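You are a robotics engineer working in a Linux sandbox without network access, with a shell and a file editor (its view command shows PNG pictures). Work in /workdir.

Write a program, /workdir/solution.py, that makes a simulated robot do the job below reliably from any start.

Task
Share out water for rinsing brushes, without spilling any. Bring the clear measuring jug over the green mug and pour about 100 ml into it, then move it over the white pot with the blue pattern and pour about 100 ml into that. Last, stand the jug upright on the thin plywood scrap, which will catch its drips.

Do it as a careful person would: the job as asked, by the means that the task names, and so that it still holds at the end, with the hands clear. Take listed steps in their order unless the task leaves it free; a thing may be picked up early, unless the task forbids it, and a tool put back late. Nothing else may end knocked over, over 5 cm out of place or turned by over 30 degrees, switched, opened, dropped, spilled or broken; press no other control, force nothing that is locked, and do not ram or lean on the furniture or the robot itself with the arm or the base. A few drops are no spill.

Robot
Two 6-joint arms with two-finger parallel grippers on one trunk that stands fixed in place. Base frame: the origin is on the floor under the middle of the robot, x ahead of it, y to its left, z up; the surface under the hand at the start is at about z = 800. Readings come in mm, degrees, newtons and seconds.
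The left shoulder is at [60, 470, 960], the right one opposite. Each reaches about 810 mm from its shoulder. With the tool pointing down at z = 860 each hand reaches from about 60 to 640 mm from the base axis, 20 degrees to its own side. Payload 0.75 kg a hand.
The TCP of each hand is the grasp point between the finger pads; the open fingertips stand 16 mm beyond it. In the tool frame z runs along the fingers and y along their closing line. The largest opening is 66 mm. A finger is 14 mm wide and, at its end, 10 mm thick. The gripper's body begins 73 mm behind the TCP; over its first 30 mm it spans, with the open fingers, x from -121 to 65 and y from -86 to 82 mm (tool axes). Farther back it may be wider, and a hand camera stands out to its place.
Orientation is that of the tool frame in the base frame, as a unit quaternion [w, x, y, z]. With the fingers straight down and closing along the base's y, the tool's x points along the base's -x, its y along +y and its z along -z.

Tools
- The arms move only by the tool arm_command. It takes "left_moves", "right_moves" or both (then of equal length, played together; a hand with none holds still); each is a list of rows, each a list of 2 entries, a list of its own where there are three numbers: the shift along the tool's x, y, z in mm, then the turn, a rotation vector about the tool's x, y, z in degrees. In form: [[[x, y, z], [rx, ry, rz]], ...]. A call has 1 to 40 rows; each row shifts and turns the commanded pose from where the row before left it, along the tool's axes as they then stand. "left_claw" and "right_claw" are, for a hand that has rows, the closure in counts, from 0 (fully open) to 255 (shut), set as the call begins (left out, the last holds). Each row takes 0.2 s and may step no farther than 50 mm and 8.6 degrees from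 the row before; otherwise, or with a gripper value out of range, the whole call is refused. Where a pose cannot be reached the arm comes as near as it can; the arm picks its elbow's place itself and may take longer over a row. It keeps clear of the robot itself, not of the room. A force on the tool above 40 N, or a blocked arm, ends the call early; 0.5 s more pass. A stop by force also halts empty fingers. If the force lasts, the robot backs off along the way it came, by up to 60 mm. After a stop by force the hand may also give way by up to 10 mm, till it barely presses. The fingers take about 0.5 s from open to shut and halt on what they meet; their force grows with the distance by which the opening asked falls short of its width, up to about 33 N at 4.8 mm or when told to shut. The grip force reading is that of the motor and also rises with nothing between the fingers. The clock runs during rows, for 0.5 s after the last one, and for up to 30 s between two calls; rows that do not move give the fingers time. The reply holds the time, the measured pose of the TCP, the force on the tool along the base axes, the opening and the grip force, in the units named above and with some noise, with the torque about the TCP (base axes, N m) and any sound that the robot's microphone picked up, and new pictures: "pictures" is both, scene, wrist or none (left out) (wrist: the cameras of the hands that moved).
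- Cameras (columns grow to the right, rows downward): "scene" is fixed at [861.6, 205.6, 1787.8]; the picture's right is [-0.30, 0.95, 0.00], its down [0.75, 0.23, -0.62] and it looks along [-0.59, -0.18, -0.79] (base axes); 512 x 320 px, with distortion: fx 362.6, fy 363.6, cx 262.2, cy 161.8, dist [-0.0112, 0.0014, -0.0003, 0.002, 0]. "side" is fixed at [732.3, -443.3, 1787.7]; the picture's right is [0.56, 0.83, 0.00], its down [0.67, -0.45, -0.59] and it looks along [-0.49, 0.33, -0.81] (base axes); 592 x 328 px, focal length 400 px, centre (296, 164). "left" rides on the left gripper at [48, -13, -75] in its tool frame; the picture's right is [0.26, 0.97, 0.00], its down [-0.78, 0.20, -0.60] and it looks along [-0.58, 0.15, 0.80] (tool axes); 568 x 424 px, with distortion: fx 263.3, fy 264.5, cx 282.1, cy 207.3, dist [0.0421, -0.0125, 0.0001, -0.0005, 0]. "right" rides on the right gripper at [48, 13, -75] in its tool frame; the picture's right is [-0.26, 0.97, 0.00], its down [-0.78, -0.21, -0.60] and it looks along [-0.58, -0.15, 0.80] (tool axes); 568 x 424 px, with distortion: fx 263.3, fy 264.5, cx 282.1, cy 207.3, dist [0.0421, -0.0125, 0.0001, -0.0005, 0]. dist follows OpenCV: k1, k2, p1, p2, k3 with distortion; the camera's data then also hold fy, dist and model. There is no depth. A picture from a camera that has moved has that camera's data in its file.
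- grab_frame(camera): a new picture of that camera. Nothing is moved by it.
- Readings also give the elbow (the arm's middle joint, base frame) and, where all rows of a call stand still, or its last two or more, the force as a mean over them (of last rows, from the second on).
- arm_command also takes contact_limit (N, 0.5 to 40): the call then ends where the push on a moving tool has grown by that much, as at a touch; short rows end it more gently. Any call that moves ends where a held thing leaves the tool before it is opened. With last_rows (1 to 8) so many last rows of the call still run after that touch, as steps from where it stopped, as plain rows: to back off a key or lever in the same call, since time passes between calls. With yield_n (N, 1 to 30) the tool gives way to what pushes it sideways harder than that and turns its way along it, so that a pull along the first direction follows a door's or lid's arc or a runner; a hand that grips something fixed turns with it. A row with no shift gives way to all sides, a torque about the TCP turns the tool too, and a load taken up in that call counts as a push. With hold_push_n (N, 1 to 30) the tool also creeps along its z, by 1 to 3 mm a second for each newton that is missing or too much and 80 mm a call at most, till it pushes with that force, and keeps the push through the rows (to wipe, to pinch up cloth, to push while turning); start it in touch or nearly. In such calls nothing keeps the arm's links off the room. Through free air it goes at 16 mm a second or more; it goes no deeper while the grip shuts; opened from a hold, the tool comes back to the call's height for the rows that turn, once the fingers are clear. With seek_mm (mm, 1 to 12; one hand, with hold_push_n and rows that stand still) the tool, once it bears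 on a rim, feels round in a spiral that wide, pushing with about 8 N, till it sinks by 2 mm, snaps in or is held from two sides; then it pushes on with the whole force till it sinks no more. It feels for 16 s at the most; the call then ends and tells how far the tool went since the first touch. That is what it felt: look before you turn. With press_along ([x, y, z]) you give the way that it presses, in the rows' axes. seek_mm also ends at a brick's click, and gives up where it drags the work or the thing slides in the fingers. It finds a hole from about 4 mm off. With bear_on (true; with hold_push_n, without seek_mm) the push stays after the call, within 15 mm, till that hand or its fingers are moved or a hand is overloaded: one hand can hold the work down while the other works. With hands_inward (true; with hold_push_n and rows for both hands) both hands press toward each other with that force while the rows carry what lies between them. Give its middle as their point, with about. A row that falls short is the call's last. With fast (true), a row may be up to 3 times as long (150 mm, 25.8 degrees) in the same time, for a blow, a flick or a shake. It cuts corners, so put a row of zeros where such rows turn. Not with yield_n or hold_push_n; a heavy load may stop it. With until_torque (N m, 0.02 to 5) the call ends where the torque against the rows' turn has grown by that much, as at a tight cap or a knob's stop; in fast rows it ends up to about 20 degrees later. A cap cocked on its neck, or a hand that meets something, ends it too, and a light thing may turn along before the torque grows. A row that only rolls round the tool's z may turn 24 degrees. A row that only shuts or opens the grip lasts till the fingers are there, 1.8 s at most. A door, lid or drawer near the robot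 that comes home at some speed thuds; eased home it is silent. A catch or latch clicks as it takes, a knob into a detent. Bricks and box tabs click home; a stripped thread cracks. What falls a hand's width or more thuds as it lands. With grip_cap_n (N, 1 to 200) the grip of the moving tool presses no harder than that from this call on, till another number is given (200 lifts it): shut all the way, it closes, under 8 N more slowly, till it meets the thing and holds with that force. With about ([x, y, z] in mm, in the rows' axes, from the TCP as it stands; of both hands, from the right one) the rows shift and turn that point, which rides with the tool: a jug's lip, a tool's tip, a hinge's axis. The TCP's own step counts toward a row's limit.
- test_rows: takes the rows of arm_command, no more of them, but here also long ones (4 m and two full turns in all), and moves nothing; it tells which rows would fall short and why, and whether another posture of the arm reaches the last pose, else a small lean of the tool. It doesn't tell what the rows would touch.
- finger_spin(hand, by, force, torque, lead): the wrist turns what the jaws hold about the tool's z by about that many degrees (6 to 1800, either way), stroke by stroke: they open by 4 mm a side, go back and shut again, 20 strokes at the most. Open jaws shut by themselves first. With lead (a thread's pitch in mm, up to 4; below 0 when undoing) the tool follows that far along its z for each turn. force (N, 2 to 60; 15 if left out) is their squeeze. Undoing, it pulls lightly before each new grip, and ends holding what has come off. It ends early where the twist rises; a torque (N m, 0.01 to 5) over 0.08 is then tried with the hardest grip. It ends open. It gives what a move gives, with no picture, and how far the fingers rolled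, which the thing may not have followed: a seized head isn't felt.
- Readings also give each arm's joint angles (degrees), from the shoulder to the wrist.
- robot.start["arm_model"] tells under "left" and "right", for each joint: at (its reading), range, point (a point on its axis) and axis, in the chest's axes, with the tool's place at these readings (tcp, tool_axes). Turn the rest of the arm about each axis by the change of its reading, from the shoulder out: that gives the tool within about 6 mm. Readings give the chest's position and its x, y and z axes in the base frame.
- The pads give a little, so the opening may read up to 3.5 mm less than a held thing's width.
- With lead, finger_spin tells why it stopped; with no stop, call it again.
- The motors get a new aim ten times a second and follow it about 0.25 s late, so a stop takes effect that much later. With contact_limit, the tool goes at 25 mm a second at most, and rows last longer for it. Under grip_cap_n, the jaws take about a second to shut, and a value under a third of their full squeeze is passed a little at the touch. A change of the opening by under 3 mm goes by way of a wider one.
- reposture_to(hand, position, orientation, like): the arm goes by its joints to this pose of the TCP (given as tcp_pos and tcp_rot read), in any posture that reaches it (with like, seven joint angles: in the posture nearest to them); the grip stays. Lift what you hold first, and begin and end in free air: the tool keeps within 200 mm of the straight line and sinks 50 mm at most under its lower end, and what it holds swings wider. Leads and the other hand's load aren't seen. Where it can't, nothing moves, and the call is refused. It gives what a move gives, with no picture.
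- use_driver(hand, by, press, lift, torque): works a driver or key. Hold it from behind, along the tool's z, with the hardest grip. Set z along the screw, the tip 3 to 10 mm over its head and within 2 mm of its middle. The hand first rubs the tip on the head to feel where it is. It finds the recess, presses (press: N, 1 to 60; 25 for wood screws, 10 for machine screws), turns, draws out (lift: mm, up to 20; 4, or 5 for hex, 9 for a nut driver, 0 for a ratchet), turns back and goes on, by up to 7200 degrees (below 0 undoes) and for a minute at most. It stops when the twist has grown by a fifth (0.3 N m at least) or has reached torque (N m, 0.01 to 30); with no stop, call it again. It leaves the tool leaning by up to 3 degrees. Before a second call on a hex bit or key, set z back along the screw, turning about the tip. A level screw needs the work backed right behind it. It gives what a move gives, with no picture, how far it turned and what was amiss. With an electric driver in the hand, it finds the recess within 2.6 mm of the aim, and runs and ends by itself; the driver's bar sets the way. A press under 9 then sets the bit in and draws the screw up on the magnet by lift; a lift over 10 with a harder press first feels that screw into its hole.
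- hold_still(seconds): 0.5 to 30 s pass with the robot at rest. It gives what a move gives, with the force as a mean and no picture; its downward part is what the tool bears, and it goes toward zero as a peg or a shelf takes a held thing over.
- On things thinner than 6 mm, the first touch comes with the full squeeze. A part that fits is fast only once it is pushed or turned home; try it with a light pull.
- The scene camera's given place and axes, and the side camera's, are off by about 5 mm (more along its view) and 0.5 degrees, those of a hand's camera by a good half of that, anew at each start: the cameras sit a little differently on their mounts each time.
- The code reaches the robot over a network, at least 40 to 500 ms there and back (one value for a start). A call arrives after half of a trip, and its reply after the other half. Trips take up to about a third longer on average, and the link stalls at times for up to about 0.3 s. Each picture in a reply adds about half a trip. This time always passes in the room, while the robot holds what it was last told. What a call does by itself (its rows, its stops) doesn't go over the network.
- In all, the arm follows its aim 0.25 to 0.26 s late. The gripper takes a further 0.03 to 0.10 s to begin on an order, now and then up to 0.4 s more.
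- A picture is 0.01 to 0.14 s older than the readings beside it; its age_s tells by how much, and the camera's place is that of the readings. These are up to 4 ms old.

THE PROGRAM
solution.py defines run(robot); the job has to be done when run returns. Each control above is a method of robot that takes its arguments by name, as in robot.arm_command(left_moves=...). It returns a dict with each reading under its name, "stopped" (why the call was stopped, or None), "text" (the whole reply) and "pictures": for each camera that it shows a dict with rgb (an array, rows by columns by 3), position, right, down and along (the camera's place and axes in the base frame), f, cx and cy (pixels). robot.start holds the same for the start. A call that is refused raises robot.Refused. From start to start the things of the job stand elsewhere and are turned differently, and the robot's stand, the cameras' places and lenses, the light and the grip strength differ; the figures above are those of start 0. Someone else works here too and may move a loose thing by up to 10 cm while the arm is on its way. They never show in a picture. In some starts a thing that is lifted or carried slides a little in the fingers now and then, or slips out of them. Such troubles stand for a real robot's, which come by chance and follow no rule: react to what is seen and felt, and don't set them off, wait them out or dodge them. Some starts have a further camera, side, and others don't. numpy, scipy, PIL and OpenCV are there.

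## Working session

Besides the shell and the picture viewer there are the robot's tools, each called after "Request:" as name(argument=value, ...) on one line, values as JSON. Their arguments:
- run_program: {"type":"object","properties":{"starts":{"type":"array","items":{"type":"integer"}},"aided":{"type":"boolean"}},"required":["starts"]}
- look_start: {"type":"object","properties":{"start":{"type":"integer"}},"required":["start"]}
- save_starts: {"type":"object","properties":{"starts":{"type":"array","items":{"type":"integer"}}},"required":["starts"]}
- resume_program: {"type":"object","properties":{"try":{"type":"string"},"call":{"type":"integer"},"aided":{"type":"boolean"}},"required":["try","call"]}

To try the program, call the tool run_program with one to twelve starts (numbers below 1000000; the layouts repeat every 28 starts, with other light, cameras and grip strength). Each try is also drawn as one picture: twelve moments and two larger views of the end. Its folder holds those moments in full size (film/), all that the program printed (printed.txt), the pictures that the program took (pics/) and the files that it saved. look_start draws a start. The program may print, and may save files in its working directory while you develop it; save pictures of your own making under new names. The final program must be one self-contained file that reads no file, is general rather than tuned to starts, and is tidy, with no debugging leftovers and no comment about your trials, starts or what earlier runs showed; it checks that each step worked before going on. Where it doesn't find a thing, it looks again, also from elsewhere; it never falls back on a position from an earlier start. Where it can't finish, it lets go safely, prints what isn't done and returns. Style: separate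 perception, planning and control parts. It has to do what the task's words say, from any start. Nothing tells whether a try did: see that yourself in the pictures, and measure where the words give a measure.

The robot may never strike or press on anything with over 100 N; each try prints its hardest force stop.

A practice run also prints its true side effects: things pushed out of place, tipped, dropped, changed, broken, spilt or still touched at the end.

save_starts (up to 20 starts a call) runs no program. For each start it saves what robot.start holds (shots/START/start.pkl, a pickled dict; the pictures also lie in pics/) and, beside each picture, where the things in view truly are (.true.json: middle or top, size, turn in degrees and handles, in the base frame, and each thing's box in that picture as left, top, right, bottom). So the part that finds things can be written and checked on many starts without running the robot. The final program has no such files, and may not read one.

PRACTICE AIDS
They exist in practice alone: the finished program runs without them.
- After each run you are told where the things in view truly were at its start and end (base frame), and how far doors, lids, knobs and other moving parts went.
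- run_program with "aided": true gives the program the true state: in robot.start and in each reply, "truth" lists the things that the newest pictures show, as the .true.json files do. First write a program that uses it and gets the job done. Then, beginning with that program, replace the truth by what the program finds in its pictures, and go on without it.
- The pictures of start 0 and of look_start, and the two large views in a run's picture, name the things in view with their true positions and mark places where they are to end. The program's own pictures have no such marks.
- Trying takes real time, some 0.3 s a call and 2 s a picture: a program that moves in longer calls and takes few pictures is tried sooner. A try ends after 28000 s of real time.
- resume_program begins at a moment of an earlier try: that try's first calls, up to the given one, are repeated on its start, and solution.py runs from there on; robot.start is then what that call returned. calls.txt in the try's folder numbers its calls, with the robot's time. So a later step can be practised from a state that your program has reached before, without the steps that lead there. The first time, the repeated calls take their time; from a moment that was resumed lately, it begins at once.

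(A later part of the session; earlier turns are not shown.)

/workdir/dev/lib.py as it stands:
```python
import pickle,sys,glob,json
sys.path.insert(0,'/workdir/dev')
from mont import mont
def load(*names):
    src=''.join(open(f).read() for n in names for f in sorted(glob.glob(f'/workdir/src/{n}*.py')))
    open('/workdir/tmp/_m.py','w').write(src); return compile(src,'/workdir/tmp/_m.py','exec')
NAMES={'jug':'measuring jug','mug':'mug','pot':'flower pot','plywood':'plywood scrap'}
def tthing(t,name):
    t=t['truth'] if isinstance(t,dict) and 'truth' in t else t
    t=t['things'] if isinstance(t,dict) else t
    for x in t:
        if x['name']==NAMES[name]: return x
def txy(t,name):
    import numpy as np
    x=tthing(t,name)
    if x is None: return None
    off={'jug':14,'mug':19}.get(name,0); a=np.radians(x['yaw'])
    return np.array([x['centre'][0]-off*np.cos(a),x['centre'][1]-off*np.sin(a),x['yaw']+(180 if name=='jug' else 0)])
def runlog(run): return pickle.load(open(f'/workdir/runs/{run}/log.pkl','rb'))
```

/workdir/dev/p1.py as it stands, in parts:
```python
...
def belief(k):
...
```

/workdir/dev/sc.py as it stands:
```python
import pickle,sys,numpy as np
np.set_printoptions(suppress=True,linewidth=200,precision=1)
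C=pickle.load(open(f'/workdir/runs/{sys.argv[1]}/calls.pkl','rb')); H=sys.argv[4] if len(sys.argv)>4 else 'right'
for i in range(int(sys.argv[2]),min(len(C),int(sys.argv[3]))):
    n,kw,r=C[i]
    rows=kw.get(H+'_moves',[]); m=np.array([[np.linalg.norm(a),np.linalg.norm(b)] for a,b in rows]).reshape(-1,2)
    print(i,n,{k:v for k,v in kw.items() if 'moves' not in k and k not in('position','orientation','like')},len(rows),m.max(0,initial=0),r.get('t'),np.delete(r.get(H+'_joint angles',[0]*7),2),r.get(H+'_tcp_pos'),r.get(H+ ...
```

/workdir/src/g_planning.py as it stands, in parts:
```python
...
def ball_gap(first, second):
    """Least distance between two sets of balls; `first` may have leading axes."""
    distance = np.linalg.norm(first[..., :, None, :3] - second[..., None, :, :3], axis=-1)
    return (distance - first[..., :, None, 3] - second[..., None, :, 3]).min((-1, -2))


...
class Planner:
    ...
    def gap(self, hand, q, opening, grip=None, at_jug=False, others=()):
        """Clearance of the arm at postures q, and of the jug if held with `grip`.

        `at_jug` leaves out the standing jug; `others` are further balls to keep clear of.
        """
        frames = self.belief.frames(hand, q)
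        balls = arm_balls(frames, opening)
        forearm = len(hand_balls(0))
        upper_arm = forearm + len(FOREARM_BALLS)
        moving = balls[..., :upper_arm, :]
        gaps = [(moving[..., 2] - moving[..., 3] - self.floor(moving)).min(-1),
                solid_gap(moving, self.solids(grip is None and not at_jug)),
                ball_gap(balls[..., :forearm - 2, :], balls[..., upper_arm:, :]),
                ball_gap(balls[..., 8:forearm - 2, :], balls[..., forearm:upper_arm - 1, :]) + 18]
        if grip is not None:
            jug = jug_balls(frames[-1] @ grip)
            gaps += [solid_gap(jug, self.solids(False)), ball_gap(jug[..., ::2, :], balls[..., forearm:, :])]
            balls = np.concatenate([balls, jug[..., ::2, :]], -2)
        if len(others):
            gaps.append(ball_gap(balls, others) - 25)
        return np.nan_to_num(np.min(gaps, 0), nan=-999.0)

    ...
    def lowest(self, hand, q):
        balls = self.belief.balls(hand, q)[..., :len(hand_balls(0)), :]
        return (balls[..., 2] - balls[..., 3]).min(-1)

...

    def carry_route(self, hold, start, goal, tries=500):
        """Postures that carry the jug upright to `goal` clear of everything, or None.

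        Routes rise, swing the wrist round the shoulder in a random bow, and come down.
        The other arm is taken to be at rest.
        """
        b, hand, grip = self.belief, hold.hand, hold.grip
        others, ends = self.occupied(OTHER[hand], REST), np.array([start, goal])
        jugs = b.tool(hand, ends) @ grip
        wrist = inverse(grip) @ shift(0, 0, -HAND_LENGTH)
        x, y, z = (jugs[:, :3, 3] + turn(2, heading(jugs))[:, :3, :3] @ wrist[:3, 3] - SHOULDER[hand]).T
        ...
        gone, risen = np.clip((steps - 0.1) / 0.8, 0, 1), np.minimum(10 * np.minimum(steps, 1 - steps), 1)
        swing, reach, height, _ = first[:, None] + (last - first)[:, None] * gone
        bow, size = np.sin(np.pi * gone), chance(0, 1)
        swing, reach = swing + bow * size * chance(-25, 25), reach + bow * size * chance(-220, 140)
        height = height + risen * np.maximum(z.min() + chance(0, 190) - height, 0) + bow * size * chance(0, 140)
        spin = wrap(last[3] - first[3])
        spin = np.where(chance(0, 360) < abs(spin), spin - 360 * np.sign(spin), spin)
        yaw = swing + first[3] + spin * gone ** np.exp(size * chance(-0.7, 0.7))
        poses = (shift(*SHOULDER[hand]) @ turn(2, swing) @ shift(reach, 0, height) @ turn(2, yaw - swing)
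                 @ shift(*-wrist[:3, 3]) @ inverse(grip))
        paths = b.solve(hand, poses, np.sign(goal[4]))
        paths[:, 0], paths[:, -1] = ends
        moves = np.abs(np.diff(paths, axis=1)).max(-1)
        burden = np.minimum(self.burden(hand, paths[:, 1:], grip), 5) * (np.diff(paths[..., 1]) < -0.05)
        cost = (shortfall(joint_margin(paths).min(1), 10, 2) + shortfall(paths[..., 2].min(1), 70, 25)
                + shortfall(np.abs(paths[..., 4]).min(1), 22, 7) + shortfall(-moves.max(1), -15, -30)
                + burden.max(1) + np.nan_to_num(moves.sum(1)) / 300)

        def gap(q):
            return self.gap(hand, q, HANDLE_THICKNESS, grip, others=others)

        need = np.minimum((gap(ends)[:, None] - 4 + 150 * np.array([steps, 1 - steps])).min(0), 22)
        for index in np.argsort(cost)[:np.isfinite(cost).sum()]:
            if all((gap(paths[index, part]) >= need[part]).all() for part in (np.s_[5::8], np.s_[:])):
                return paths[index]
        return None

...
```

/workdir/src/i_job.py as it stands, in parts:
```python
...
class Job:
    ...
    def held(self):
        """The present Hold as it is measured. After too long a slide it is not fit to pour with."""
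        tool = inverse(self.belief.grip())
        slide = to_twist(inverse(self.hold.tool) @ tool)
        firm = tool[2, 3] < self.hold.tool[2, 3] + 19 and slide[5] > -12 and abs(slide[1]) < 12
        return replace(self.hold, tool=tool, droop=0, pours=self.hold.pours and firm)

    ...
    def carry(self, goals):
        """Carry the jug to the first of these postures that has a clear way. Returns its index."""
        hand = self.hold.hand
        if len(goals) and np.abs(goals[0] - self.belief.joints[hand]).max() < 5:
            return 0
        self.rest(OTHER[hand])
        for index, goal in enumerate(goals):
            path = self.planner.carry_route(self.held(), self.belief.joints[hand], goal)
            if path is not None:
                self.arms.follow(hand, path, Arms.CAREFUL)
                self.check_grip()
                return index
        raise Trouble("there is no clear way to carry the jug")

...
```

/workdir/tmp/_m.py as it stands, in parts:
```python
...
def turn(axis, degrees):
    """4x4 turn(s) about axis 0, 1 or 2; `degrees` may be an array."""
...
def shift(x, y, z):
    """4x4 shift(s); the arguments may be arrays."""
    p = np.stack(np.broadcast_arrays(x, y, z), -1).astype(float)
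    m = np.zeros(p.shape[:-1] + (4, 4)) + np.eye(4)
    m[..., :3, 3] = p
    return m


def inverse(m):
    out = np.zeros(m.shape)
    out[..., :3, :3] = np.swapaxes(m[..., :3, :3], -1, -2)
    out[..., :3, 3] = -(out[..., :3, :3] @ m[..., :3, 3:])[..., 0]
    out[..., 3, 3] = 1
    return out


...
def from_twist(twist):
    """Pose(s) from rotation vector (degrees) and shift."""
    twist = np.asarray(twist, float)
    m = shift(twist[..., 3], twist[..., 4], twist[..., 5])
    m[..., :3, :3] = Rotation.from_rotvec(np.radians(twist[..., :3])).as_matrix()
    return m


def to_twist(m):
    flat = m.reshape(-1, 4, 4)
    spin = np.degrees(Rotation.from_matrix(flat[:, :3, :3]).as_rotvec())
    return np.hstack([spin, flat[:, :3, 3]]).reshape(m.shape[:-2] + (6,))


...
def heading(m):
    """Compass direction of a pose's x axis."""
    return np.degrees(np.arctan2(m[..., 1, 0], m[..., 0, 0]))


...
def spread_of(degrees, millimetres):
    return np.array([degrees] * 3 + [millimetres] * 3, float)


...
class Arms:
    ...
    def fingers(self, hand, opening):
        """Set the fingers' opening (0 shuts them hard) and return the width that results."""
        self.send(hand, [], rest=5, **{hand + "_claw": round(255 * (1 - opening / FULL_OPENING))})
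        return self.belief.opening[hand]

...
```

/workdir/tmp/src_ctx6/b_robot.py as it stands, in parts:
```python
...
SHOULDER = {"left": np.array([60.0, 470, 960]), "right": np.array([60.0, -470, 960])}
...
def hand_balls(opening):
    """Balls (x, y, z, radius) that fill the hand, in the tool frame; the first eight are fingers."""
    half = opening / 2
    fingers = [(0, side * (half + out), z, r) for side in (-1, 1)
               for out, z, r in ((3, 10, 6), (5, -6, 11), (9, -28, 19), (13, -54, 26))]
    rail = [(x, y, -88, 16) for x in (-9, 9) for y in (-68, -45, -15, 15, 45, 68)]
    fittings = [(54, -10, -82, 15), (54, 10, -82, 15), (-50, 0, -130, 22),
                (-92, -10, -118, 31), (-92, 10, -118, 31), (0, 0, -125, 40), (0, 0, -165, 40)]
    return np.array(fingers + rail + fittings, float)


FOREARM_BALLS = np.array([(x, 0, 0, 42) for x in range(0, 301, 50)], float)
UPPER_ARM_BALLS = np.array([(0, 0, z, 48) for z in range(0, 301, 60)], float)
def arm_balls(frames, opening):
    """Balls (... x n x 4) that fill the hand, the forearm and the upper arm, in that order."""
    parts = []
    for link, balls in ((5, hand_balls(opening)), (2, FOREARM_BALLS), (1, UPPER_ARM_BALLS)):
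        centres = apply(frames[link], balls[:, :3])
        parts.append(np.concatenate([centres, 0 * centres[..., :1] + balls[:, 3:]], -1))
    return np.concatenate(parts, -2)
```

```bash
cd /workdir; cat src/d_picture* src/f_eyes*; cat dev/build.sh; cat dev/hook.py; cat dev/y1.py; cat dev/tr.sh
```

```text
# =============================================================================
# Perception
# =============================================================================

FEATURE_MIX = np.array([[-0.55, 0, 1], [-0.5, 1, -0.5], [0, 0, 1], [1, 0, 0], [0.5, -1, 0.5]], np.float32)
FEATURE_STEP = np.array([4.0, 6.0, 16.0, 24.0, 2.8])     # a plain edge in each feature
FINGER_OUTLINE = np.array([[x, y, z] for z, half, inner, outer in ((18, 8, -1, 5), (-55, 33, 4, 40))
                           for x in (-half, half) for y in (inner, outer)], float)


class Picture:
    """One camera picture with its lens model and colour features."""

    def __init__(self, name, data):
        self.name = name
        self.rgb = data["rgb"]
        u, _, v = np.linalg.svd(np.array([data["right"], data["down"], data["along"]]).T)
        self.stated_pose = shift(*data["position"])
        self.stated_pose[:3, :3] = u @ v
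        self.focal = np.array([data["f"], data.get("fy", data["f"])], float)
        self.centre = np.array([data["cx"], data["cy"]], float)
        self.distortion = np.array(data.get("dist", np.zeros(5)), float)
        smooth = cv2.GaussianBlur(self.rgb.astype(np.float32), (0, 0), 0.7)
        self.features = np.ascontiguousarray(smooth @ FEATURE_MIX.T / FEATURE_STEP, np.float32)
        self.blue = smooth[..., 2]
        self.open = np.zeros(self.rgb.shape[:2], np.uint8)
        self.open[3:-3, 3:-3] = 1
        soft = cv2.GaussianBlur(self.features, (0, 0), 1.0)
        slope = np.stack([cv2.Sobel(soft, cv2.CV_32F, *d) / 3 for d in ((1, 0), (0, 1))], -1)
        self.slope = slope / (np.linalg.norm(slope, axis=-1, keepdims=True) + 0.5)

    def project(self, points):
        """Pixels of points given in the camera's frame; NaN behind or far beside it."""
        depth = np.where(points[..., 2] > 5, points[..., 2], np.nan)
        x, y = points[..., 0] / depth, points[..., 1] / depth
        r = np.minimum(x * x + y * y, 2.5)
        k1, k2, p1, p2, k3 = self.distortion
        bent = np.stack([x * k + 2 * p1 * x * y + p2 * (r + 2 * x * x),
                         y * k + p1 * (r + 2 * y * y) + 2 * p2 * x * y], -1)
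        return bent * self.focal + self.centre

    def hide(self, points):
        """Mask out the convex body with these corners (camera frame)."""
        pixels = self.project(points)
        pixels = np.clip(pixels[np.isfinite(pixels).all(1)], -4000, 4000)
        if len(pixels) > 2:
            cv2.fillConvexPoly(self.open, cv2.convexHull(pixels.astype(np.int32)), 0)

    def shows(self, pixels):
        height, width = self.open.shape
        p = np.nan_to_num(pixels, nan=-1.0)
        return self.open[np.clip(p[..., 1], 0, height - 1).astype(int),
                         np.clip(p[..., 0], 0, width - 1).astype(int)] > 0

    def sample(self, image, pixels):
        p = np.nan_to_num(pixels, nan=-9.0).astype(np.float32)
        return cv2.remap(image, p[..., 0], p[..., 1], cv2.INTER_LINEAR, borderMode=cv2.BORDER_REPLICATE)

    def trace(self, edges, pose):
        """Pixels and inward normals of model edges whose owner has `pose` in the camera's frame."""
        points = edges[:, :3]
        pixels = self.project(apply(pose, points))
        along = unit(self.project(apply(pose, points + 0.2 * edges[:, 3:6])) - pixels)
        inward = self.project(apply(pose, points + 0.2 * edges[:, 6:9])) - pixels
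        normal = np.stack([-along[:, 1], along[:, 0]], -1)
        return pixels, normal * np.sign((normal * inward).sum(1, keepdims=True))

    def agreement(self, view, moves):
        """How well (0..1) each edge point matches the picture after each move (n x 2, pixels)."""
        height, width = self.open.shape
        x, y = (np.rint(view.pixels[:, k:k + 1] + moves[:, k]).astype(np.int32) for k in (0, 1))
        index = np.clip(y, 0, height - 1) * width + np.clip(x, 0, width - 1)
        slope = self.slope.reshape(-1, 2)[index * len(FEATURE_MIX) + view.edges[:, 9:].astype(np.int32)]
        match = slope[..., 0] * view.normal[:, :1] + slope[..., 1] * view.normal[:, 1:]
        return np.maximum(match, 0) ** 3 * self.open.ravel()[index]

    def darkness(self, pixels):
        """0..1: how dark it is at each pixel. The clear jug shows only against the dark."""
        height, width = self.open.shape
        p = np.clip(np.nan_to_num(pixels), 0, [width - 1, height - 1]).round().astype(int)
        return np.clip((150 - self.blue[p[:, 1], p[:, 0]]) / 75, 0.1, 1)

    def steps(self, pixels, normal, feature, reach):
        """Offsets along each normal, and how much the feature rises there."""
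        offsets = np.arange(-reach - 1, reach + 1.01, 0.5)
        line = pixels[:, None] + offsets[:, None] * normal[:, None]
        beside = 1.5 * normal[:, None, ::-1] * [1, -1]
        level = sum(self.sample(self.features, line + k * beside) for k in (-1, 0, 1)) / 3
        level = level[np.arange(len(pixels)), :, feature.astype(int)]
        return offsets[2:-2], level[:, 4:] - level[:, :-4]

    def nearest_edges(self, pixels, normal, feature, spread):
        """For each model point the offset to the likeliest edge, and that edge's weight."""
        offsets, rise = self.steps(pixels, normal, feature, max(3, round(3 * spread)))
        peak = np.zeros(rise.shape, bool)
        peak[:, 1:-1] = (rise[:, 1:-1] > rise[:, :-2]) & (rise[:, 1:-1] >= rise[:, 2:])
        score = peak * np.tanh(np.maximum(rise - 0.25, 0)) * np.exp(-0.5 * (offsets / spread / 1.5) ** 2)
        rows, best = np.arange(len(pixels)), np.clip(score.argmax(1), 1, len(offsets) - 2)
        a, b, c = (rise[rows, best + k] for k in (-1, 0, 1))
        fine = np.clip(0.5 * (a - c) / (a - 2 * b + c - 1e-9), -1, 1)
        return offsets[best] + 0.5 * fine, score[rows, best]

    def edge_motion(self, edges, pose, normal):
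        """How far each edge point moves along its normal per unit twist of its owner."""
        points = edges[:, :3]
        seen = apply(pose, points)
        pull = normal * self.focal / seen[:, 2:]
        pull = np.column_stack([pull, -(pull * seen[:, :2]).sum(1) / seen[:, 2]]) @ pose[:3, :3]
        return np.hstack([np.radians(np.cross(points, pull)), pull])


def consensus(values, width):
    """The largest group of values that lie within `width` of each other."""
    return max(([value for value in values if low <= value <= low + width] for low in values), key=len)


class Eyes:
    """Turns pictures into updates of the belief."""

    ENOUGH = 18             # edge points that must be in view to judge a thing
    GOOD, SOUND, FAIR = 0.75, 0.62, 0.5     # shares of them that match, down to what is still usable

    def __init__(self, belief):
        self.belief = belief
        self.samples = {}       # the latest picture of each camera

    def picture(self, name, data, tool=None):
        """A Picture; for a hand's camera, `tool` is the read pose of that hand."""
        picture = Picture(name, data)
        if name in HANDS:
            picture.joints = self.belief.joints[name]
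            picture.mount = inverse(tool_pose(name, picture.joints)) @ picture.stated_pose
            for side in (-1, 1):
                finger = (FINGER_OUTLINE + [0, self.belief.opening[name] / 2, 0]) * [1, side, 1]
                picture.hide(apply(inverse(picture.stated_pose) @ tool, finger))
        self.samples[name] = picture
        return picture

    def candidates(self, name, pictures, tiles):
        """Likely stands (x, y, yaw) of a thing anywhere on these tiles, best first."""
        b = self.belief
        taken = [(b.pose(other)[:2, 3], SOLIDS[other][0][1]) for other in ("mug", "pot")
                 if other != name and other in b.anchor]
        yaws = range(0, 180, 10) if name == "plywood" else [0]
        found = []
        for picture in pictures:
            hits = b.search(picture, name, tiles, yaws)
            hits = [h for h in hits if all(math.dist(h[1:3], xy) > r + 35 for xy, r in taken)]
            found.append(np.array(hits[:150]).reshape(-1, 4))
        stands = []
        for hit in np.vstack(found):
            near = [f[np.linalg.norm(f[:, 1:3] - hit[1:3], axis=1) < 25, 0] for f in found]
            stands.append((sum(n.max(initial=0) for n in near) + 0.01 * hit[0], *hit[1:]))
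        distinct = []
        for stand in sorted(stands, reverse=True):
            if all(math.dist(stand[1:3], other[:2]) > 50 for other in distinct):
                distinct.append(stand[1:])
        return distinct[:4]

    def adopt(self, name, stand, place_sd):
        """Believe in a stand that `candidates` gave."""
        self.belief.stand(name, *stand, place_sd, 5)
        if name in ("jug", "mug"):
            self.belief.unturned.add(name)

    def observe(self, picture, focus=(), names=EDGES):
        """Update the belief from a picture. Returns the Fit of each of the named things that was seen.

        Standing things in `focus` are also looked for nearby, in case they have been moved.
        """
        b = self.belief
        b.forget("shake", np.diag(b.PRIORS["shake"] ** 2))
        seen = {}
        for name in [n for n in names if n in b.anchor]:
            fit, slope = b.fit(picture, name)
            if fit.expected < self.ENOUGH:
                continue
            if name in focus and fit.share < self.GOOD and not (name == "jug" and b.holder):
                fit, slope = self._find_moved(picture, name, fit) or (fit, slope)
            if fit.share >= self.FAIR and name in b.unturned:
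                fit, slope = self._find_turn(picture, name, fit) or (fit, slope)
            if fit.share >= (self.FAIR if name in focus else self.SOUND):
                b.correct(slope, fit.twist, fit.information)
                seen[name] = fit
        b.x[b.slot["shake"]] = 0
        return seen

    def observe_held(self, pictures, focus=()):
        """Update the belief from pictures of the held jug. Returns the names of the things seen.

        A long slide in the fingers is believed only if the pictures together match it clearly better.
        """
        b = self.belief
        seen = {name for picture in pictures for name in self.observe(picture, focus, ("mug", "plywood", "pot"))}
        saved, trials = b.snapshot(), []
        for slack, first in [(1, 0)] + [(4, first) for first in range(len(pictures))]:
            b.restore(saved)
            b.loosen(slack)
            found = {name for picture in pictures[first:] + pictures[:first]
                     for name in self.observe(picture, ["jug"], ["jug"])}
            fits = [b.fit(picture, "jug")[0] for picture in pictures]
            trials.append((sum(fit.matched for fit in fits) / (1 if slack == 1 else 1.1), found, b.snapshot()))
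            if any(fit.share > self.GOOD and fit.matched > 70 for fit in fits):
                break
        _, found, state = max(trials, key=lambda trial: trial[0])
        b.restore(state)
        return seen | found

    def _find_moved(self, picture, name, old):
        """Adopt a stand nearby if the thing matches it clearly better than the believed one."""
        b = self.belief
        here, saved = b.pose(name)[:2, 3], b.snapshot()
        tiles = [here + d for d in itertools.product(range(-120, 121, 60), repeat=2)]
        for stand in self.candidates(name, [picture], tiles)[:2]:
            self.adopt(name, stand, 10)
            fit, slope = b.fit(picture, name)
            if fit.share > max(0.6, old.share + 0.2) and fit.matched > max(30, 1.25 * old.matched):
                return fit, slope
            b.restore(saved)
        return None

    def _find_turn(self, picture, name, plain):
        """Find which way the handle points, where the picture leaves no doubt."""
        b = self.belief
        pose = b.relation(picture, name)[0] @ from_twist(plain.twist)
        world, blockers = b.pose(name) @ from_twist(plain.twist), b.blockers(picture, name)
        if name == "jug" and np.linalg.norm(pose[:3, 3]) / picture.focal[0] > 1.6:
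            return None
        b.unturned.discard(name)
        yaws = np.arange(0, 360, 3)
        moves = np.array([[0, 0], [1, 0], [-1, 0], [0, 1], [0, -1]])
        scores = []
        for yaw in yaws:
            view = b.view(picture, name, pose @ turn(2, yaw), world @ turn(2, yaw), blockers)
            marks, rim = view.edges[:, 9] == RED, view.edges[:, 2] == JUG_HEIGHT
            handle = np.hypot(*view.edges[:, :2].T) > SOLIDS[name][0][1]
            weight = view.contrast * np.select([marks, rim, handle], [0.3, 2, 1])
            scores.append((weight @ (picture.agreement(view, moves) - 0.2)).max())
        scores = np.array(scores)
        best = yaws[scores.argmax()]
        if scores.max() < 3.5 + scores[np.abs(wrap(yaws - best)) > 25].max():
            b.unturned.add(name)
            return None
        b.spin(name, best, 3)
        return b.fit(picture, name)

    def water_volume(self, picture):
        """The water in the upright jug, from the near and far edge of its surface; None if unclear."""
        b = self.belief
        fit = b.fit(picture, "jug")[0]
        if fit.share < self.FAIR + 0.05 or fit.expected < 3 * self.ENOUGH:
            return None
        move, blockers = from_twist(fit.twist), b.blockers(picture, "jug")
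        pose, world = b.relation(picture, "jug")[0] @ move, b.pose("jug") @ move
        toward = unit(inverse(pose)[:2, 3])
        levels, scores = np.arange(JUG_FLOOR + 4, 100, 0.25), []
        for level in levels:
            view = b.view(picture, "jug", pose, world, blockers, water_edges(level, world[2, :3]))
            if len(view.edges) < 25:
                scores.append(0)
                continue
            rises = [gain * picture.steps(view.pixels, view.normal, np.full(len(view.edges), feature), 0)[1][:, 0]
                     for feature, gain in ((CLEAR, 0.8), (PALE, 2.5), (RED, 0.7))]
            plain = np.max([np.abs(np.convolve(np.tanh(rise), np.ones(5) / 5, "same")) for rise in rises], 0)
            nearness = unit(view.edges[:, :2]) @ toward
            near, far = (plain[arc].sum() / max(arc.sum(), 8) for arc in (nearness > 0.45, nearness < -0.45))
            scores.append(math.sqrt(near * far))
        scores = np.array(scores)
        best = levels[scores.argmax()]
        if scores.max() < max(0.45, 1.2 * scores[np.abs(levels - best) > 4].max()):
            return None
        return volume_at_level(best)
#!/bin/bash
cd /workdir/dev; cat ../src/[a-z]_*.py > ../solution.py; for f in "$@"; do cat $f >> ../solution.py; done; python -m pyflakes ../solution.py 2>/dev/null; python -m py_compile ../solution.py


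# ---- development only ----
import pickle, time
_NAMES={'jug':'measuring jug','mug':'mug','pot':'flower pot','plywood':'plywood scrap'}
class _Log:
    def __init__(s,robot): s._r=robot; s.start=robot.start; s.Refused=robot.Refused; s.calls=[('start',{},robot.start)]; s.truth={}; s.take(robot.start)
    def take(s,r):
        for x in r.get('truth') or []: s.truth[x['name']]=x
    def __getattr__(s,name):
        def call(**kw):
            try: r=getattr(s._r,name)(**kw)
            except s.Refused as e:
                s.calls.append((name,kw,{'refused':str(e)})); print('REFUSED',name,str(e)[:200]); raise
            s.calls.append((name,kw,r)); s.take(r); return r
        return call
    def save(s): pickle.dump(s.calls,open('calls.pkl','wb'))
def _true(log,name):
    x=log.truth[_NAMES[name]]; off={'jug':14,'mug':19}.get(name,0); a=np.radians(x['yaw'])
    return np.array([x['centre'][0]-off*np.cos(a),x['centre'][1]-off*np.sin(a),x['yaw']+(180 if name=='jug' else 0)])
def _r(v,n=0): return np.round(np.asarray(v,float),n).tolist() if n else np.round(np.asarray(v,float)).astype(int).tolist()
def run(robot):
    log=_Log(robot)
    try: _run(log)
    finally: log.save()
_SHOTS=[]; _TRACE=[]
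def _state(b): return dict(x=b.x.copy(),cov=b.cov.copy(),anchor=dict(b.anchor),unturned=set(b.unturned),holder=b.holder,joints=dict(b.joints),opening=dict(b.opening),volume=b.volume)
def _short(v):
    if isinstance(v,Hold): return f"{v.hand[0]}{'H' if v.widths[0]>5 else 'R'}w{v.wrist}#{HOLDS.index(v) if v in HOLDS else 'held'}{'' if v.pours else '-nopour'}"
    if isinstance(v,Leg): return f"Leg({_short(v.hold)},{v.targets},{_short(v.stand)},{v.place if v.place=='plywood' else 'spot'})"
    if isinstance(v,np.ndarray):
        if v.shape==(4,4): return str(_r([*v[:3,3],heading(v)]))
        return str(_r(v)) if v.size<=6 else f'a{v.shape}'
    if isinstance(v,float): return f'{v:.1f}'
    if callable(v): return 'f'
    if isinstance(v,(list,tuple)): return '['+','.join(_short(x) for x in v[:6])+']'
    return str(v)
def _trace(log,obj,names,depth,extra=None):
    for n in names:
        def wrapf(n,f):
            def g(*a,**k):
                i=len(_TRACE); c0=time.process_time(); _TRACE.append(f"{len(log.calls):4d} t={_now(log):5.0f} "+'  '*depth[0]+n+'('+','.join(_short(x) for x in a)+')')
                depth[0]+=1
                try:
                    r=f(*a,**k); _TRACE[i]+=f" -> {_short(r)}" if r is not None else ''; return r
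                except Exception as e:
                    _TRACE[i]+=f' !! {type(e).__name__}: {e}'; raise
                finally:
                    depth[0]-=1; _TRACE[i]+=f' [{time.process_time()-c0:.0f}s]'+(extra(n) if extra else '')
            return g
        setattr(obj,n,wrapf(n,getattr(obj,n)))
def _now(log):
    for c in log.calls[::-1]:
        if 't' in c[2]: return c[2]['t']
def _instrument(log,j):
    b=j.belief; E=j.eyes; obs=E.observe; wv=E.water_volume; pic=E.picture; depth=[0]
    def picture(name,data,tool=None):
        p=pic(name,data,tool); p.call=len(log.calls)-1; return p
    inner={}; oh=E.observe_held
    def note(p,focus,st,s,x=''):
        _SHOTS.append(dict(kind='obs',call=p.call,name=p.name,focus=list(focus),state=st,after=_state(b),seen=s))
        _TRACE.append(f"{p.call:4d}         "+'  '*depth[0]+f"obs {p.name} "+' '.join(f"{k}:{v[0]}/{v[1]}" for k,v in s.items())+' MISSED '*any(f not in s for f in focus)+' '.join(f for f in focus if f not in s)+x)
    def observe(p,focus=(),names=EDGES):
        st=_state(b); seen=obs(p,focus,names); s={k:(round(f.share,2),round(f.expected)) for k,f in seen.items()}
        if names is EDGES: note(p,focus,st,s)
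        elif 'jug' not in names: inner[p.call]=s
        return seen
    def observe_held(ps,focus=()):
        st=_state(b); g0=b.grip(); seen=oh(ps,focus); t=log.truth.get(_NAMES['jug'],{})
        x=f" | {'' if 'jug' in seen else 'NOT SEEN '}lean {float(lean(b.pose('jug'))):.1f}"+(f" true {t.get('tilt')} err {_r(apply(b.pose('jug'),np.array([[-14.3,0,72.5]]))[0]-t['centre'])}" if t else '')+f" slid {_r(to_twist(g0@inverse(b.grip())))}"
        for p in ps:
            f=b.fit(p,'jug')[0]; note(p,focus,st,{**inner[p.call],'jug':(round(f.share,2),round(f.expected))},x if p is ps[-1] else '')
        return seen
    E.observe_held=observe_held
    def water_volume(p):
        V=wv(p); _SHOTS.append(dict(kind='level',call=p.call,name=p.name,state=_state(b),volume=V)); _TRACE.append(f"{p.call:4d}         "+'  '*depth[0]+f"water {V and round(V)}"); return V
    E.picture,E.observe,E.water_volume=picture,observe,water_volume
    def extra(n):
        if n in('pour','gauge'): return f" vol={b.volume and round(b.volume)} poured={ {k:round(v) for k,v in j.poured.items()} }"
        if n in('pick_up','serve','take_aim') and j.hold: return f" slide={_r(to_twist(inverse(j.hold.tool)@inverse(b.grip())))} w={b.opening[j.hold.hand]}"
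        return ''
    _trace(log,j,'survey inspect find sight_jug draw_near pick_up let_go carry arrive gauge tip take_aim upright pour serve set_down lower withdraw post'.split(),depth,extra)
    _trace(log,j.planner,['next_leg'],depth)
def _run(log):
    j=Job(log); _instrument(log,j)
    try:
        try: j.work()
        except Lost as reason: print(f"Stopping, because {reason}.")
        j.withdraw(); j.report()
    finally:
        pickle.dump(_SHOTS,open('shots.pkl','wb')); open('trace.txt','w').write('\n'.join(_TRACE)+'\n')
        print('DBG t',_now(log),'calls',len(log.calls),'cpu',round(time.process_time()))
#!/bin/bash
# tr.sh RUN [from] [to]: condensed trace
awk -v a=${2:-0} -v b=${3:-9999} '$1>=a && $1<=b' /workdir/runs/$1/trace.txt | grep -v "obs \(scene\|side\|left\|right\) [^|M]*$" | sed 's/ \[[0-9]*s\]//; s/  */ /g; s/mug:[0-9.\/]* //; s/plywood:[0-9.\/]* //; s/pot:[0-9.\/]* //' | cut -c1-200
```

```bash
cd /workdir; cp -r src tmp/src_ctx7; cat dev/o4.py; cat dev/p2.py; cd dev; python sc.py 035_start76 112 125; cd ..; dev/tr.sh 035_start76 100 140; ls shots | head -50; for s in shots/*; do ls $s/pics | grep -c side; done | sort | uniq -c
```

```text
from vs import *
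for run,c,H in (('035_start89',82,'right'),('035_start77',None,'right')):
    R=Run(run); sh=[x for x in R.S if x['kind']=='obs'][-1]; b,E,p=R.setup(sh,'after'); P=Planner(b)
    h=replace(HOLDS[17],tool=inverse(b.grip()),droop=0,twist=0,wrist=int(np.sign(b.joints[H][4]))); q=b.joints[H]
    print(run,q,'gap',P.gap(H,q,12,h.grip),'torque',shoulder_torque(H,q,h.grip,b.weight()),'lean',lean(b.pose('jug')),b.pose('jug')[:3,3],heading(b.pose('jug')))
    for s in P.refuges(h,[tuple(b.pose('jug')[:2,3])])[:4]:
        r=P.rise(h,s); print(s[:2,3],heading(s),r[-1],[P.carry_route(h,q,g) is not None for g in r[:1:-1]])
    up=shift(*b.pose('jug')[:3,3])@turn(2,heading(b.pose('jug'))); print('upright here',b.solve(H,up@inverse(h.grip),h.wrist))
from p1 import *
exec(open("blocked.py").read())
def study(k,seed=None):
    b=belief(k)
    if seed is not None:
        r=np.random.default_rng(seed); n=['jug','mug','pot','plywood'][seed%4]; p=b.pose(n)
        for _ in range(50):
            a=r.uniform(0,6.3); d=r.uniform(40,100); xy=p[:2,3]+d*np.array([np.cos(a),np.sin(a)])
            R={'jug':75,'mug':55,'pot':85,'plywood':80}
            if xy[0]>280 and all(math.dist(xy,b.pose(o)[:2,3])>R[n]+R[o]+5 for o in R if o!=n): break
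        b.stand(n,*xy,heading(p)+r.uniform(-20,20),1,1)
    P=Planner(b); targets=['mug','pot']; spots=[tuple(b.pose('jug')[:2,3])]; out=[]
    for _ in range(6):
        leg=P.next_leg(targets,spots,None,lambda *a:0)
        if leg is None: return out+['NONE']
        h=leg.hold; t0=time.time(); m=P.blocked_move(leg)
        out.append(f"{h.hand[0]}{h.wrist:+d}{'H%d'%round(np.degrees(np.arcsin(-h.tool[2,2]))) if h.pours else 'R'}{''.join(t[0] for t in leg.targets)}"+('' if m is None else '!!'+(m if isinstance(m,str) else 'spot')))
        targets=targets[len(leg.targets):]; b.volume-=100*len(leg.targets)
        if leg.place=='plywood': return out
        b.stand('jug',*leg.stand[:2,3],heading(leg.stand),1,1); spots.append(leg.place)
    return out+['LOOP']
if __name__=='__main__':
    for seed in eval(sys.argv[1]):
        print(seed,' | '.join(f"{k}:"+','.join(study(k,None if seed is None else seed*29+k)) for k in range(28)),flush=True)
112 arm_command {} 0 [0. 0.] 261.1 [ 87.    0.6 121.  103.6 -62.8 -72.4] [252.0, -105.4, 1019.0] [0.6, -2.0, -0.7] 9.3  
113 arm_command {} 35 [24.6  3.9] 268.8 [ 96.5  -9.3 127.9   6.6  -6.9 -10.1] [11.2, -13.4, 1047.9] [0.6, -14.3, -3.7] 9.3  
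114 arm_command {} 35 [20.6  1.9] 276.4 [  64.2   53.4   35.1 -122.4  -45.4  111.7] [264.9, 228.9, 1026.2] [17.8, 31.6, -1.4] 9.6  
115 arm_command {} 0 [0. 0.] 282.5 [  64.2   53.2   35.4 -122.4  -45.4  111.7] [264.9, 228.4, 1026.8] [10.8, 21.6, -2.9] 9.6  
116 arm_command {'pictures': 'wrist'} 0 [0. 0.] 283.3 [  64.2   53.2   35.4 -122.4  -45.4  111.7] [264.9, 228.4, 1026.9] [11.2, 20.3, -2.5] 9.6  
117 grab_frame {'camera': 'scene'} 0 [0. 0.] None [0 0 0 0 0 0] None None None  
118 grab_frame {'camera': 'side'} 0 [0. 0.] None [0 0 0 0 0 0] None None None  
119 arm_command {} 23 [19.7  1. ] 286.5 [  64.1   53.2   40.5 -115.2  -42.5  104.2] [263.7, 230.0, 1006.8] [-14.6, -27.6, -4.8] 9.6 stopped in row 7 (right hand): the force on the tool passed its limit at 40 N (the readings are from after the stop); the commanded pose is now the measured one 
120 reposture_to {'hand': 'right'} 0 [0. 0.] 287.3 [  64.1   53.2   40.3 -115.4  -42.6  104.4] [263.8, 230.0, 1006.6] [6.0, 11.2, -2.8] 9.6  
121 arm_command {} 0 [0. 0.] 293.1 [  64.1   53.1   40.4 -115.4  -42.5  104.4] [263.6, 230.0, 1007.1] [4.1, 8.4, -3.5] 9.6  
122 arm_command {} 24 [20.8  2. ] 298.6 [ 45.9  -9.4 134.9 -55.3 -29.5  39.4] [299.7, -106.3, 1035.4] [12.9, 9.9, -5.0] 9.6  
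123 arm_command {} 0 [0. 0.] 303.5 [ 45.9  -9.5 135.1 -55.3 -29.4  39.3] [299.0, -107.1, 1034.9] [9.7, 7.1, -5.6] 9.6  
124 arm_command {'pictures': 'wrist'} 0 [0. 0.] 304.3 [ 45.9  -9.5 135.1 -55.3 -29.4  39.3] [299.0, -107.1, 1034.9] [9.5, 7.9, -5.2] 9.6  
 101 t= 221 upright(a(21, 6))
 104 t= 229 gauge() vol=104 poured={'mug': 98, 'pot': 98}
 104 t= 229 carry(a(14, 6)) -> 0
 106 t= 239 post(left,[jug],f) -> True
 109 obs left jug:0.86/146 | lean 1.1 true 1 err [2, -2, -1] slid [1, -1, 0, 0, -1, 0]
 109 water 109
 110 t= 250 next_leg([],[[441.3,-212.3]],rHw-1#held,f) -> Leg(rHw-1#held,[],[361, 259, 806, 15],plywood)
 110 t= 250 set_down([361, 259, 806, 15]) !! Trouble: the right arm was stopped: stopped in row 7 (right hand): the force on the tool passed its limit at 40 N (the readings are from after the stop); t
 110 t= 250 carry(a(6, 6)) -> 0
 115 t= 276 arrive(a(6, 6),plywood,mug,pot,plywood)
 115 t= 276 post(left,[jug,plywood],f,a(6, 6)) -> True
 116 obs left jug:0.79/159 MISSED mug
 118 obs side jug:0.88/57 | lean 4.2 true 4 err [4, -4, 1] slid [1, -4, 0, -5, 0, -2]
 119 t= 283 lower([361, 258, 806, 15],plywood) !! Trouble: the right arm was stopped: stopped in row 7 (right hand): the force on the tool passed its limit at 40 N (the readings are from after the sto
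 121 t= 287 next_leg([],[[441.3,-212.3]],rHw-1#held,f) -> Leg(rHw-1#held,[],[390, -130, 800, -15],spot)
 121 t= 287 set_down([390, -130, 800, -15])
 121 t= 287 carry(a(6, 6)) -> 0
 123 t= 299 arrive(a(6, 6),mug,mug,pot,plywood)
 123 t= 299 post(left,[jug,mug],f,a(6, 6)) -> True
 124 obs left jug:0.86/122 MISSED plywood
 126 obs side jug:0.89/99 | lean 0.7 true 1 err [2, -2, 0] slid [1, 0, 1, -3, -1, -1]
 127 t= 304 lower([390, -130, 800, -15],mug)
 130 obs side jug:0.87/96 | lean 0.4 true 0 err [3, -2, 1] slid [0, 0, 0, 0, 0, 0]
 135 t= 321 let_go(rHw-1#held)
 137 t= 326 inspect(jug) -> True
 137 t= 326 post(right,[jug],f) -> True
0
1
10
11
12
13
14
15
16
17
18
19
2
20
21
22
23
24
25
26
27
28
29
3
30
31
32
33
34
35
36
37
38
39
4
5
6
7
8
9
     40 3
```

```bash
cd /workdir; python - <<'E'
import re
def sub(f,a,b):
    s=open('src/'+f).read(); assert s.count(a)==1,(f,a,s.count(a)); open('src/'+f,'w').write(s.replace(a,b))
sub('b_robot.py','''    """Balls (x, y, z, radius) that fill the hand, in the tool frame; the first eight are fingers."""
    half = opening / 2
''','''    """Balls (x, y, z, radius) that fill the hand, in the tool frame, from the fingers to the motor."""
    half = opening / 2
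''')
sub('b_robot.py','''    fittings = [(54, -10, -82, 15), (54, 10, -82, 15), (-50, 0, -130, 22),
                (-92, -10, -118, 31), (-92, 10, -118, 31), (0, 0, -125, 40), (0, 0, -165, 40)]
    return np.array(fingers + rail + fittings, float)


''','''    fittings = [(54, -10, -82, 15), (54, 10, -82, 15), (-50, 0, -130, 22), (-92, -10, -118, 31), (-92, 10, -118, 31)]
    motor = [(0, side * y, z, r) for side in (-1, 1) for y, z, r in ((52, -112, 35), (28, -138, 38))]
    return np.array(fingers + rail + fittings + motor + [(0, 0, -125, 40), (0, 0, -165, 40)], float)


FINGER_BALL_COUNT, MOTOR_BALL_COUNT, HAND_BALL_COUNT = 8, 6, len(hand_balls(0))
''')
sub('b_robot.py','''FOREARM_BALLS = np.array([(x, 0, 0, 42) for x in range(0, 301, 50)], float)''','''FOREARM_BALLS = np.array([(x, 0, 0, 42 if x else 55) for x in range(0, 301, 50)], float)''')
sub('g_planning.py','''        `at_jug` leaves out the standing jug; `others` are further balls to keep clear of.
        """
        frames = self.belief.frames(hand, q)
        balls = arm_balls(frames, opening)
        forearm = len(hand_balls(0))
        upper_arm = forearm + len(FOREARM_BALLS)
''','''        `at_jug` leaves out the standing jug; `others` are further balls to keep clear of.
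        Gaps within the arm are known better than those to the room, so they count for more.
        """
        frames = self.belief.frames(hand, q)
        balls = arm_balls(frames, opening)
        motor, forearm = HAND_BALL_COUNT - MOTOR_BALL_COUNT, HAND_BALL_COUNT
        upper_arm = forearm + len(FOREARM_BALLS)
''')
sub('g_planning.py','''                ball_gap(balls[..., :forearm - 2, :], balls[..., upper_arm:, :]),
                ball_gap(balls[..., 8:forearm - 2, :], balls[..., forearm:upper_arm - 1, :]) + 18]''','''                2 * ball_gap(balls[..., :motor, :], balls[..., upper_arm:, :]),
                3 * (ball_gap(balls[..., FINGER_BALL_COUNT:motor, :], balls[..., forearm:upper_arm - 1, :]) + 18)]''')
sub('g_planning.py','''[..., :len(hand_balls(0)), :]''','''[..., :HAND_BALL_COUNT, :]''')
sub('g_planning.py','''    def carry_route(self, hold, start, goal, tries=500):
        """Postures that carry the jug upright to `goal` clear of everything, or None.
''','''    def carry_route(self, hold, start, goal, clearance, tries=500):
        """Postures that carry the jug upright to `goal` with this clearance, or None.
''')
sub('g_planning.py','''        poses = (shift(*SHOULDER[hand]) @ turn(2, swing) @ shift(reach, 0, height) @ turn(2, yaw - swing)
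                 @ shift(*-wrist[:3, 3]) @ inverse(grip))
''','''        leaning = to_twist(turn(2, -heading(jugs[0])) @ jugs[0]) * spread_of(1, 0)
        poses = (shift(*SHOULDER[hand]) @ turn(2, swing) @ shift(reach, 0, height) @ turn(2, yaw - swing)
                 @ shift(*-wrist[:3, 3]) @ from_twist(np.clip(1 - 4 * steps, 0, 1)[:, None] * leaning) @ inverse(grip))
''')
sub('g_planning.py','''np.array([steps, 1 - steps])).min(0), 22)''','''np.array([steps, 1 - steps])).min(0), clearance)''')
sub('i_job.py','''        for index, goal in enumerate(goals):
            path = self.planner.carry_route(self.held(), self.belief.joints[hand], goal)
''','''        for clearance, (index, goal) in itertools.product((22, 12), enumerate(goals)):
            path = self.planner.carry_route(self.held(), self.belief.joints[hand], goal, clearance)
''')
E
sed -i 's/P.carry_route(h,q,g)/P.carry_route(h,q,g,22)/' dev/o4.py; grep -n "carry_route" dev/*.py; dev/build.sh hook.py y1.py; cd dev; cat blocked.py; python o4.py
```

```text
dev/blocked.py:8:            q = next((goal for goal in goals if self.carry_route(hold, q, goal) is not None), None)
dev/o2.py:8:for w in W: print(P.carry_route('right',w[0],3000) is not None)
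dev/o4.py:7:        r=P.rise(h,s); print(s[:2,3],heading(s),r[-1],[P.carry_route(h,q,g,22) is not None for g in r[:1:-1]])
dev/p3.py:8:        i = next((i for i,goal in enumerate(goals) if self.carry_route(hold, q, goal) is not None), None)
dev/r8.py:13:    t=time.time(); path=P.carry_route(hand,goal); print(call,'%.1fs'%(time.time()-t))
class _B:
    def blocked_move(self, leg):
        """The first target or place of a leg, from picking up on, to which no way is found; else None."""
        hold = leg.hold
        moves = [(target, self.pour_choices(hold, target, stage)[1][:, 0]) for stage, target in enumerate(leg.targets)]
        q = self.rise(hold, self.belief.pose("jug"))[-1]
        for move, goals in moves + [(leg.place, self.rise(hold, leg.stand)[:1:-1])]:
            q = next((goal for goal in goals if self.carry_route(hold, q, goal) is not None), None)
            if q is None:
                return move
        return None

Planner.blocked_move=_B.blocked_move
035_start89 [ 38.2   2.6 120.7  72.  -14.4 -59.1] gap 96.43609220456922 torque 7.568461179703708 lean 3.8920127245127407 [ 446.8 -114.1  912.5] 113.68934781436192
[420. -85.] 105.00000000000001 [ 49.9   0.9 114.  110.7 -32.7 -89. ] [True, True, True, True, True, True]
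[ 446.8 -114.1] 90.0 [ 51.4   2.4 112.2 111.4 -46.8 -80.9] [True, True, True, True, True, True]
[ 446.8 -114.1] 105.00000000000001 [ 43.1   0.4 114.6 111.7 -26.9 -93.4] [True, True, True, True, True, True]
[420. -85.] 90.0 [ 57.8   3.9 110.3 112.5 -52.3 -78.5] [True, True, True, True, True, True]
upright here [ 38.1   3.3 116.8 101.3 -13.9 -89.2]
035_start77 [ 64.1  30.1  82.  -57.9 108.4 126.9] gap 72.90002096842895 torque 9.510033929755533 lean 6.639909062048811 [ 442.  -120.7  904.7] 35.94988469175007
[ 442.  -120.7] 45.0 [ 66.3  23.   91.8 -66.4 103.7 128.4] [True, True, True, True, True, True]
[ 420. -130.] 45.0 [ 68.5  20.1  96.4 -64.8 105.1 130.8] [True, True, True, True, True, True]
[450. -85.] 45.0 [ 67.   29.4  81.  -67.2 105.7 124.3] [True, True, True, True, True, True]
[ 442.  -120.7] 59.99999999999999 [ 64.4  13.5 106.6 -74.   87.9 129.9] [True, True, True, True, True, True]
upright here [ 66.3  32.   83.8 -61.3 111.  132.4]
```

```bash
cd /workdir/dev; sed -i 's/self.carry_route(hold, q, goal)/self.carry_route(hold, q, goal, 22)/' blocked.py; time python p2.py "[None,1]"
```

```text
None 0:r+1H28mp | 1:r+1H22mp | 2:r-1H16mp | 3:r+1R,r+1H28mp,l-1H28 | 4:r-1H16mp,l+1H28 | 5:r+1R,r-1H22mp | 6:r+1H28,l+1H28m,r+1H28p | 7:r-1H22mp,l-1H28 | 8:r+1H28,l+1H28m,r+1H28p | 9:r+1H28mp,l+1H28 | 10:r+1R,r+1H28mp | 11:l+1H28m,r+1H28p | 12:r+1H28,l+1H28m,r+1H28p | 13:r+1R,l+1H28m,r+1H28p | 14:r+1H28mp | 15:r-1H22mp,l-1H28 | 16:l+1H28m,r+1H28p | 17:r-1H22mp | 18:r+1H28,l+1H28m,r-1H28p | 19:r+1H28mp | 20:r-1H22mp,l-1H28 | 21:r+1H16mp | 22:r+1H28,l+1H28m,r+1H28p,l-1H28 | 23:r+1H28mp,l-1H22 | 24:r+1H22mp,l+1H28 | 25:r-1H22mp | 26:r-1H28,l+1H28m,r+1H28p | 27:r+1H28mp
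1 0:r+1H28mp | 1:r+1H22mp | 2:r-1H16mp | 3:NONE | 4:r-1H22mp,l+1H28 | 5:r+1R,r+1H28mp | 6:r+1H28,l+1H28m,r+1H28p | 7:r-1H28mp,l-1H28 | 8:r+1H28,l+1H28m,r+1H28p | 9:r+1H28mp,l-1H28 | 10:r+1R,r-1H22mp | 11:r+1H22mp | 12:r+1H28,l+1H28m,r+1H28p | 13:r+1R,l+1H28m,r+1H28p | 14:r+1H28mp | 15:r+1H28mp,l-1H28 | 16:r+1H28mp | 17:r-1H22mp | 18:r+1H28,l+1H28m,r-1H22p | 19:r+1H28mp | 20:r-1H22mp,l-1H28 | 21:r+1H16mp | 22:r+1H28,l+1H28m,r+1H28p,l-1H28 | 23:r+1R,r+1H28mp | 24:r+1H22mp,l+1H28 | 25:r-1H22mp | 26:r+1H28,l+1H28m,r+1H28p | 27:r+1H28mp
real	1m57.697s
user	1m53.330s
sys	0m4.515s
```

```bash
cd /workdir/dev; cat am.py; python am.py 035; python am.py 034; python am.py 033; ls ../runs | tail -30; ls ../runs/035_start81
```

```text
# am.py RUN... : amounts per pour: believed tilt, true tilt, gauge opinions
import sys,re,glob
from lib import *
exec(load('a','b','c'))
rows=[]
for run in [r for a in sys.argv[1:] for r in sorted(glob.glob(f'/workdir/runs/{a}*'))]:
    try: L=open(run+'/trace.txt').read().split('\n')
    except FileNotFoundError: continue
    out=[]; cur={'w':[]}; segs=[cur]
    for l in L:
        m=re.search(r'pour\((\w+),.*?-> ([\d.]+)',l)
        if m: cur={'w':[],'t':m[1],'reached':float(m[2]),'true':[]}; segs.append(cur); continue
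        m=re.search(r'lean ([\d.]+)(?: true (\d+))?',l)
        if m and float(m[1])>60 and 'true' in cur and m[2]: cur['true'].append((float(m[1]),int(m[2])))
        m=re.search(r'water (\d+)',l)
        if m: cur['w'].append(int(m[1]))
    print(run.split('/')[-1],segs[0]['w'],*[f"| {s['t']} {s['reached']} {[t[1] for t in s['true']]} cap {capacity(s['reached']):.0f} {s['w']}" for s in segs[1:]])
    rows+=[(s['reached'],np.mean([a-b for a,b in s['true']]) if s['true'] else 0,np.median(s['w'])-capacity(s['reached'])) for s in segs[1:] if s['w']]
r=np.array(rows)
for name,k in (('first',r[:,0]<68),('second',r[:,0]>=68)): print(name,k.sum(),'believed-true',r[k,1].mean().round(2),r[k,1].std().round(2),'gauge-cap',r[k,2].mean().round(1),r[k,2].std().round(1),'corr',np.corrcoef(r[k,1],r[k,2])[0,1].round(2))
035_start76 [300, 300, 302, 296] | mug 64.3 [63, 64] cap 206 [198] | pot 72.6 [72, 72] cap 100 [109]
035_start77 [304, 302, 300, 302]
035_start78 [312, 308, 302, 306] | mug 64.4 [63, 64] cap 205 [196] | pot 72.4 [72, 72] cap 102 [91]
035_start79 [296, 304, 292, 282] | mug 65.0 [64, 65] cap 196 [190] | pot 72.6 [72, 74] cap 100 [80]
035_start80 [314, 306, 298, 298] | mug 64.1 [63, 64] cap 209 [192] | pot 72.1 [71, 73] cap 106 [105]
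035_start81 [306, 308, 306, 296] | mug 64.4 [64, 65] cap 205 [168, 170] | pot 75.2 [61, 75, 76] cap 73 [65]
035_start82 [308, 296, 306, 306] | mug 64.0 [63, 64] cap 211 [196] | pot 72.2 [71, 73] cap 104 [103]
035_start83 [288, 290] | mug 65.4 [64, 66] cap 191 [176] | pot 74.2 [73, 74] cap 83 [71]
035_start87 [304, 286, 300, 292] | mug 65.0 [64, 65] cap 196 [196] | pot 73.0 [72, 72] cap 96 [105]
035_start89 [292, 284, 290, 284]
first 8 believed-true 0.01 0.34 gauge-cap -13.2 10.0 corr 0.56
second 8 believed-true -0.11 0.54 gauge-cap -4.3 9.7 corr 0.59
034_start57 [306, 292, 306] | mug 64.2 [63, 64] cap 208 [192, 206] | pot 72.3 [72, 73] cap 103 [86, 84]
034_start58 [310, 306] | mug 63.5 [62, 63] cap 218 [212] | pot 71.2 [70, 71] cap 116 [114]
034_start64 [282, 312, 286] | mug 65.3 [63, 65] cap 192 [192] | pot 72.6 [72, 73] cap 100 [86, 95]
034_start67 [306, 308] | mug 64.1 [62, 64] cap 209 [214] | pot 71.1 [70, 72] cap 117 [105]
034_start72 [302, 306] | mug 64.3 [63, 64] cap 206 [204] | pot 72.5 [70, 72] cap 101 [95]
034_start74 [292, 302] | mug 65.1 [64, 65] cap 195 [198] | pot 72.7 [72, 72] cap 99 [93]
034_start75 [304, 306] | mug 64.0 [63, 64] cap 211 [212] | pot 71.6 [71, 72] cap 111 [109]
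034_start90 [308, 294, 306] | mug 64.3 [63, 64] cap 206 [210] | pot 71.7 [71, 72] cap 110 [109]
first 8 believed-true 0.21 0.22 gauge-cap -0.5 4.5 corr -0.11
second 8 believed-true -0.08 0.41 gauge-cap -7.2 5.5 corr 0.6
033_start64 [288, 292]
033_start71 [290, 290]
024_start64
025_start64
026_start64
027_start64
028_start64
029_start64
030_start64
031_start71
032_start64
032_start71
033_start64
033_start71
034_start57
034_start58
034_start64
034_start67
034_start72
034_start74
034_start75
034_start90
035_start76
035_start77
035_start78
035_start79
035_start80
035_start81
035_start82
035_start83
035_start87
035_start89
calls.pkl
calls.txt
film
film.png
pics
printed.txt
shots.pkl
solution.py
trace.txtTraceback (most recent call last):
  File "/workdir/dev/am.py", line 20, in <module>
    for name,k in (('first',r[:,0]<68),('second',r[:,0]>=68)): print(name,k.sum(),'believed-true',r[k,1].mean().round(2),r[k,1].std().round(2),'gauge-cap',r[k,2].mean().round(1),r[k,2].std().round(1),'corr',np.corrcoef(r[k,1],r[k,2])[0,1].round(2))
                            ~^^^^^
IndexError: too many indices for array: array is 1-dimensional, but 2 were indexed
```

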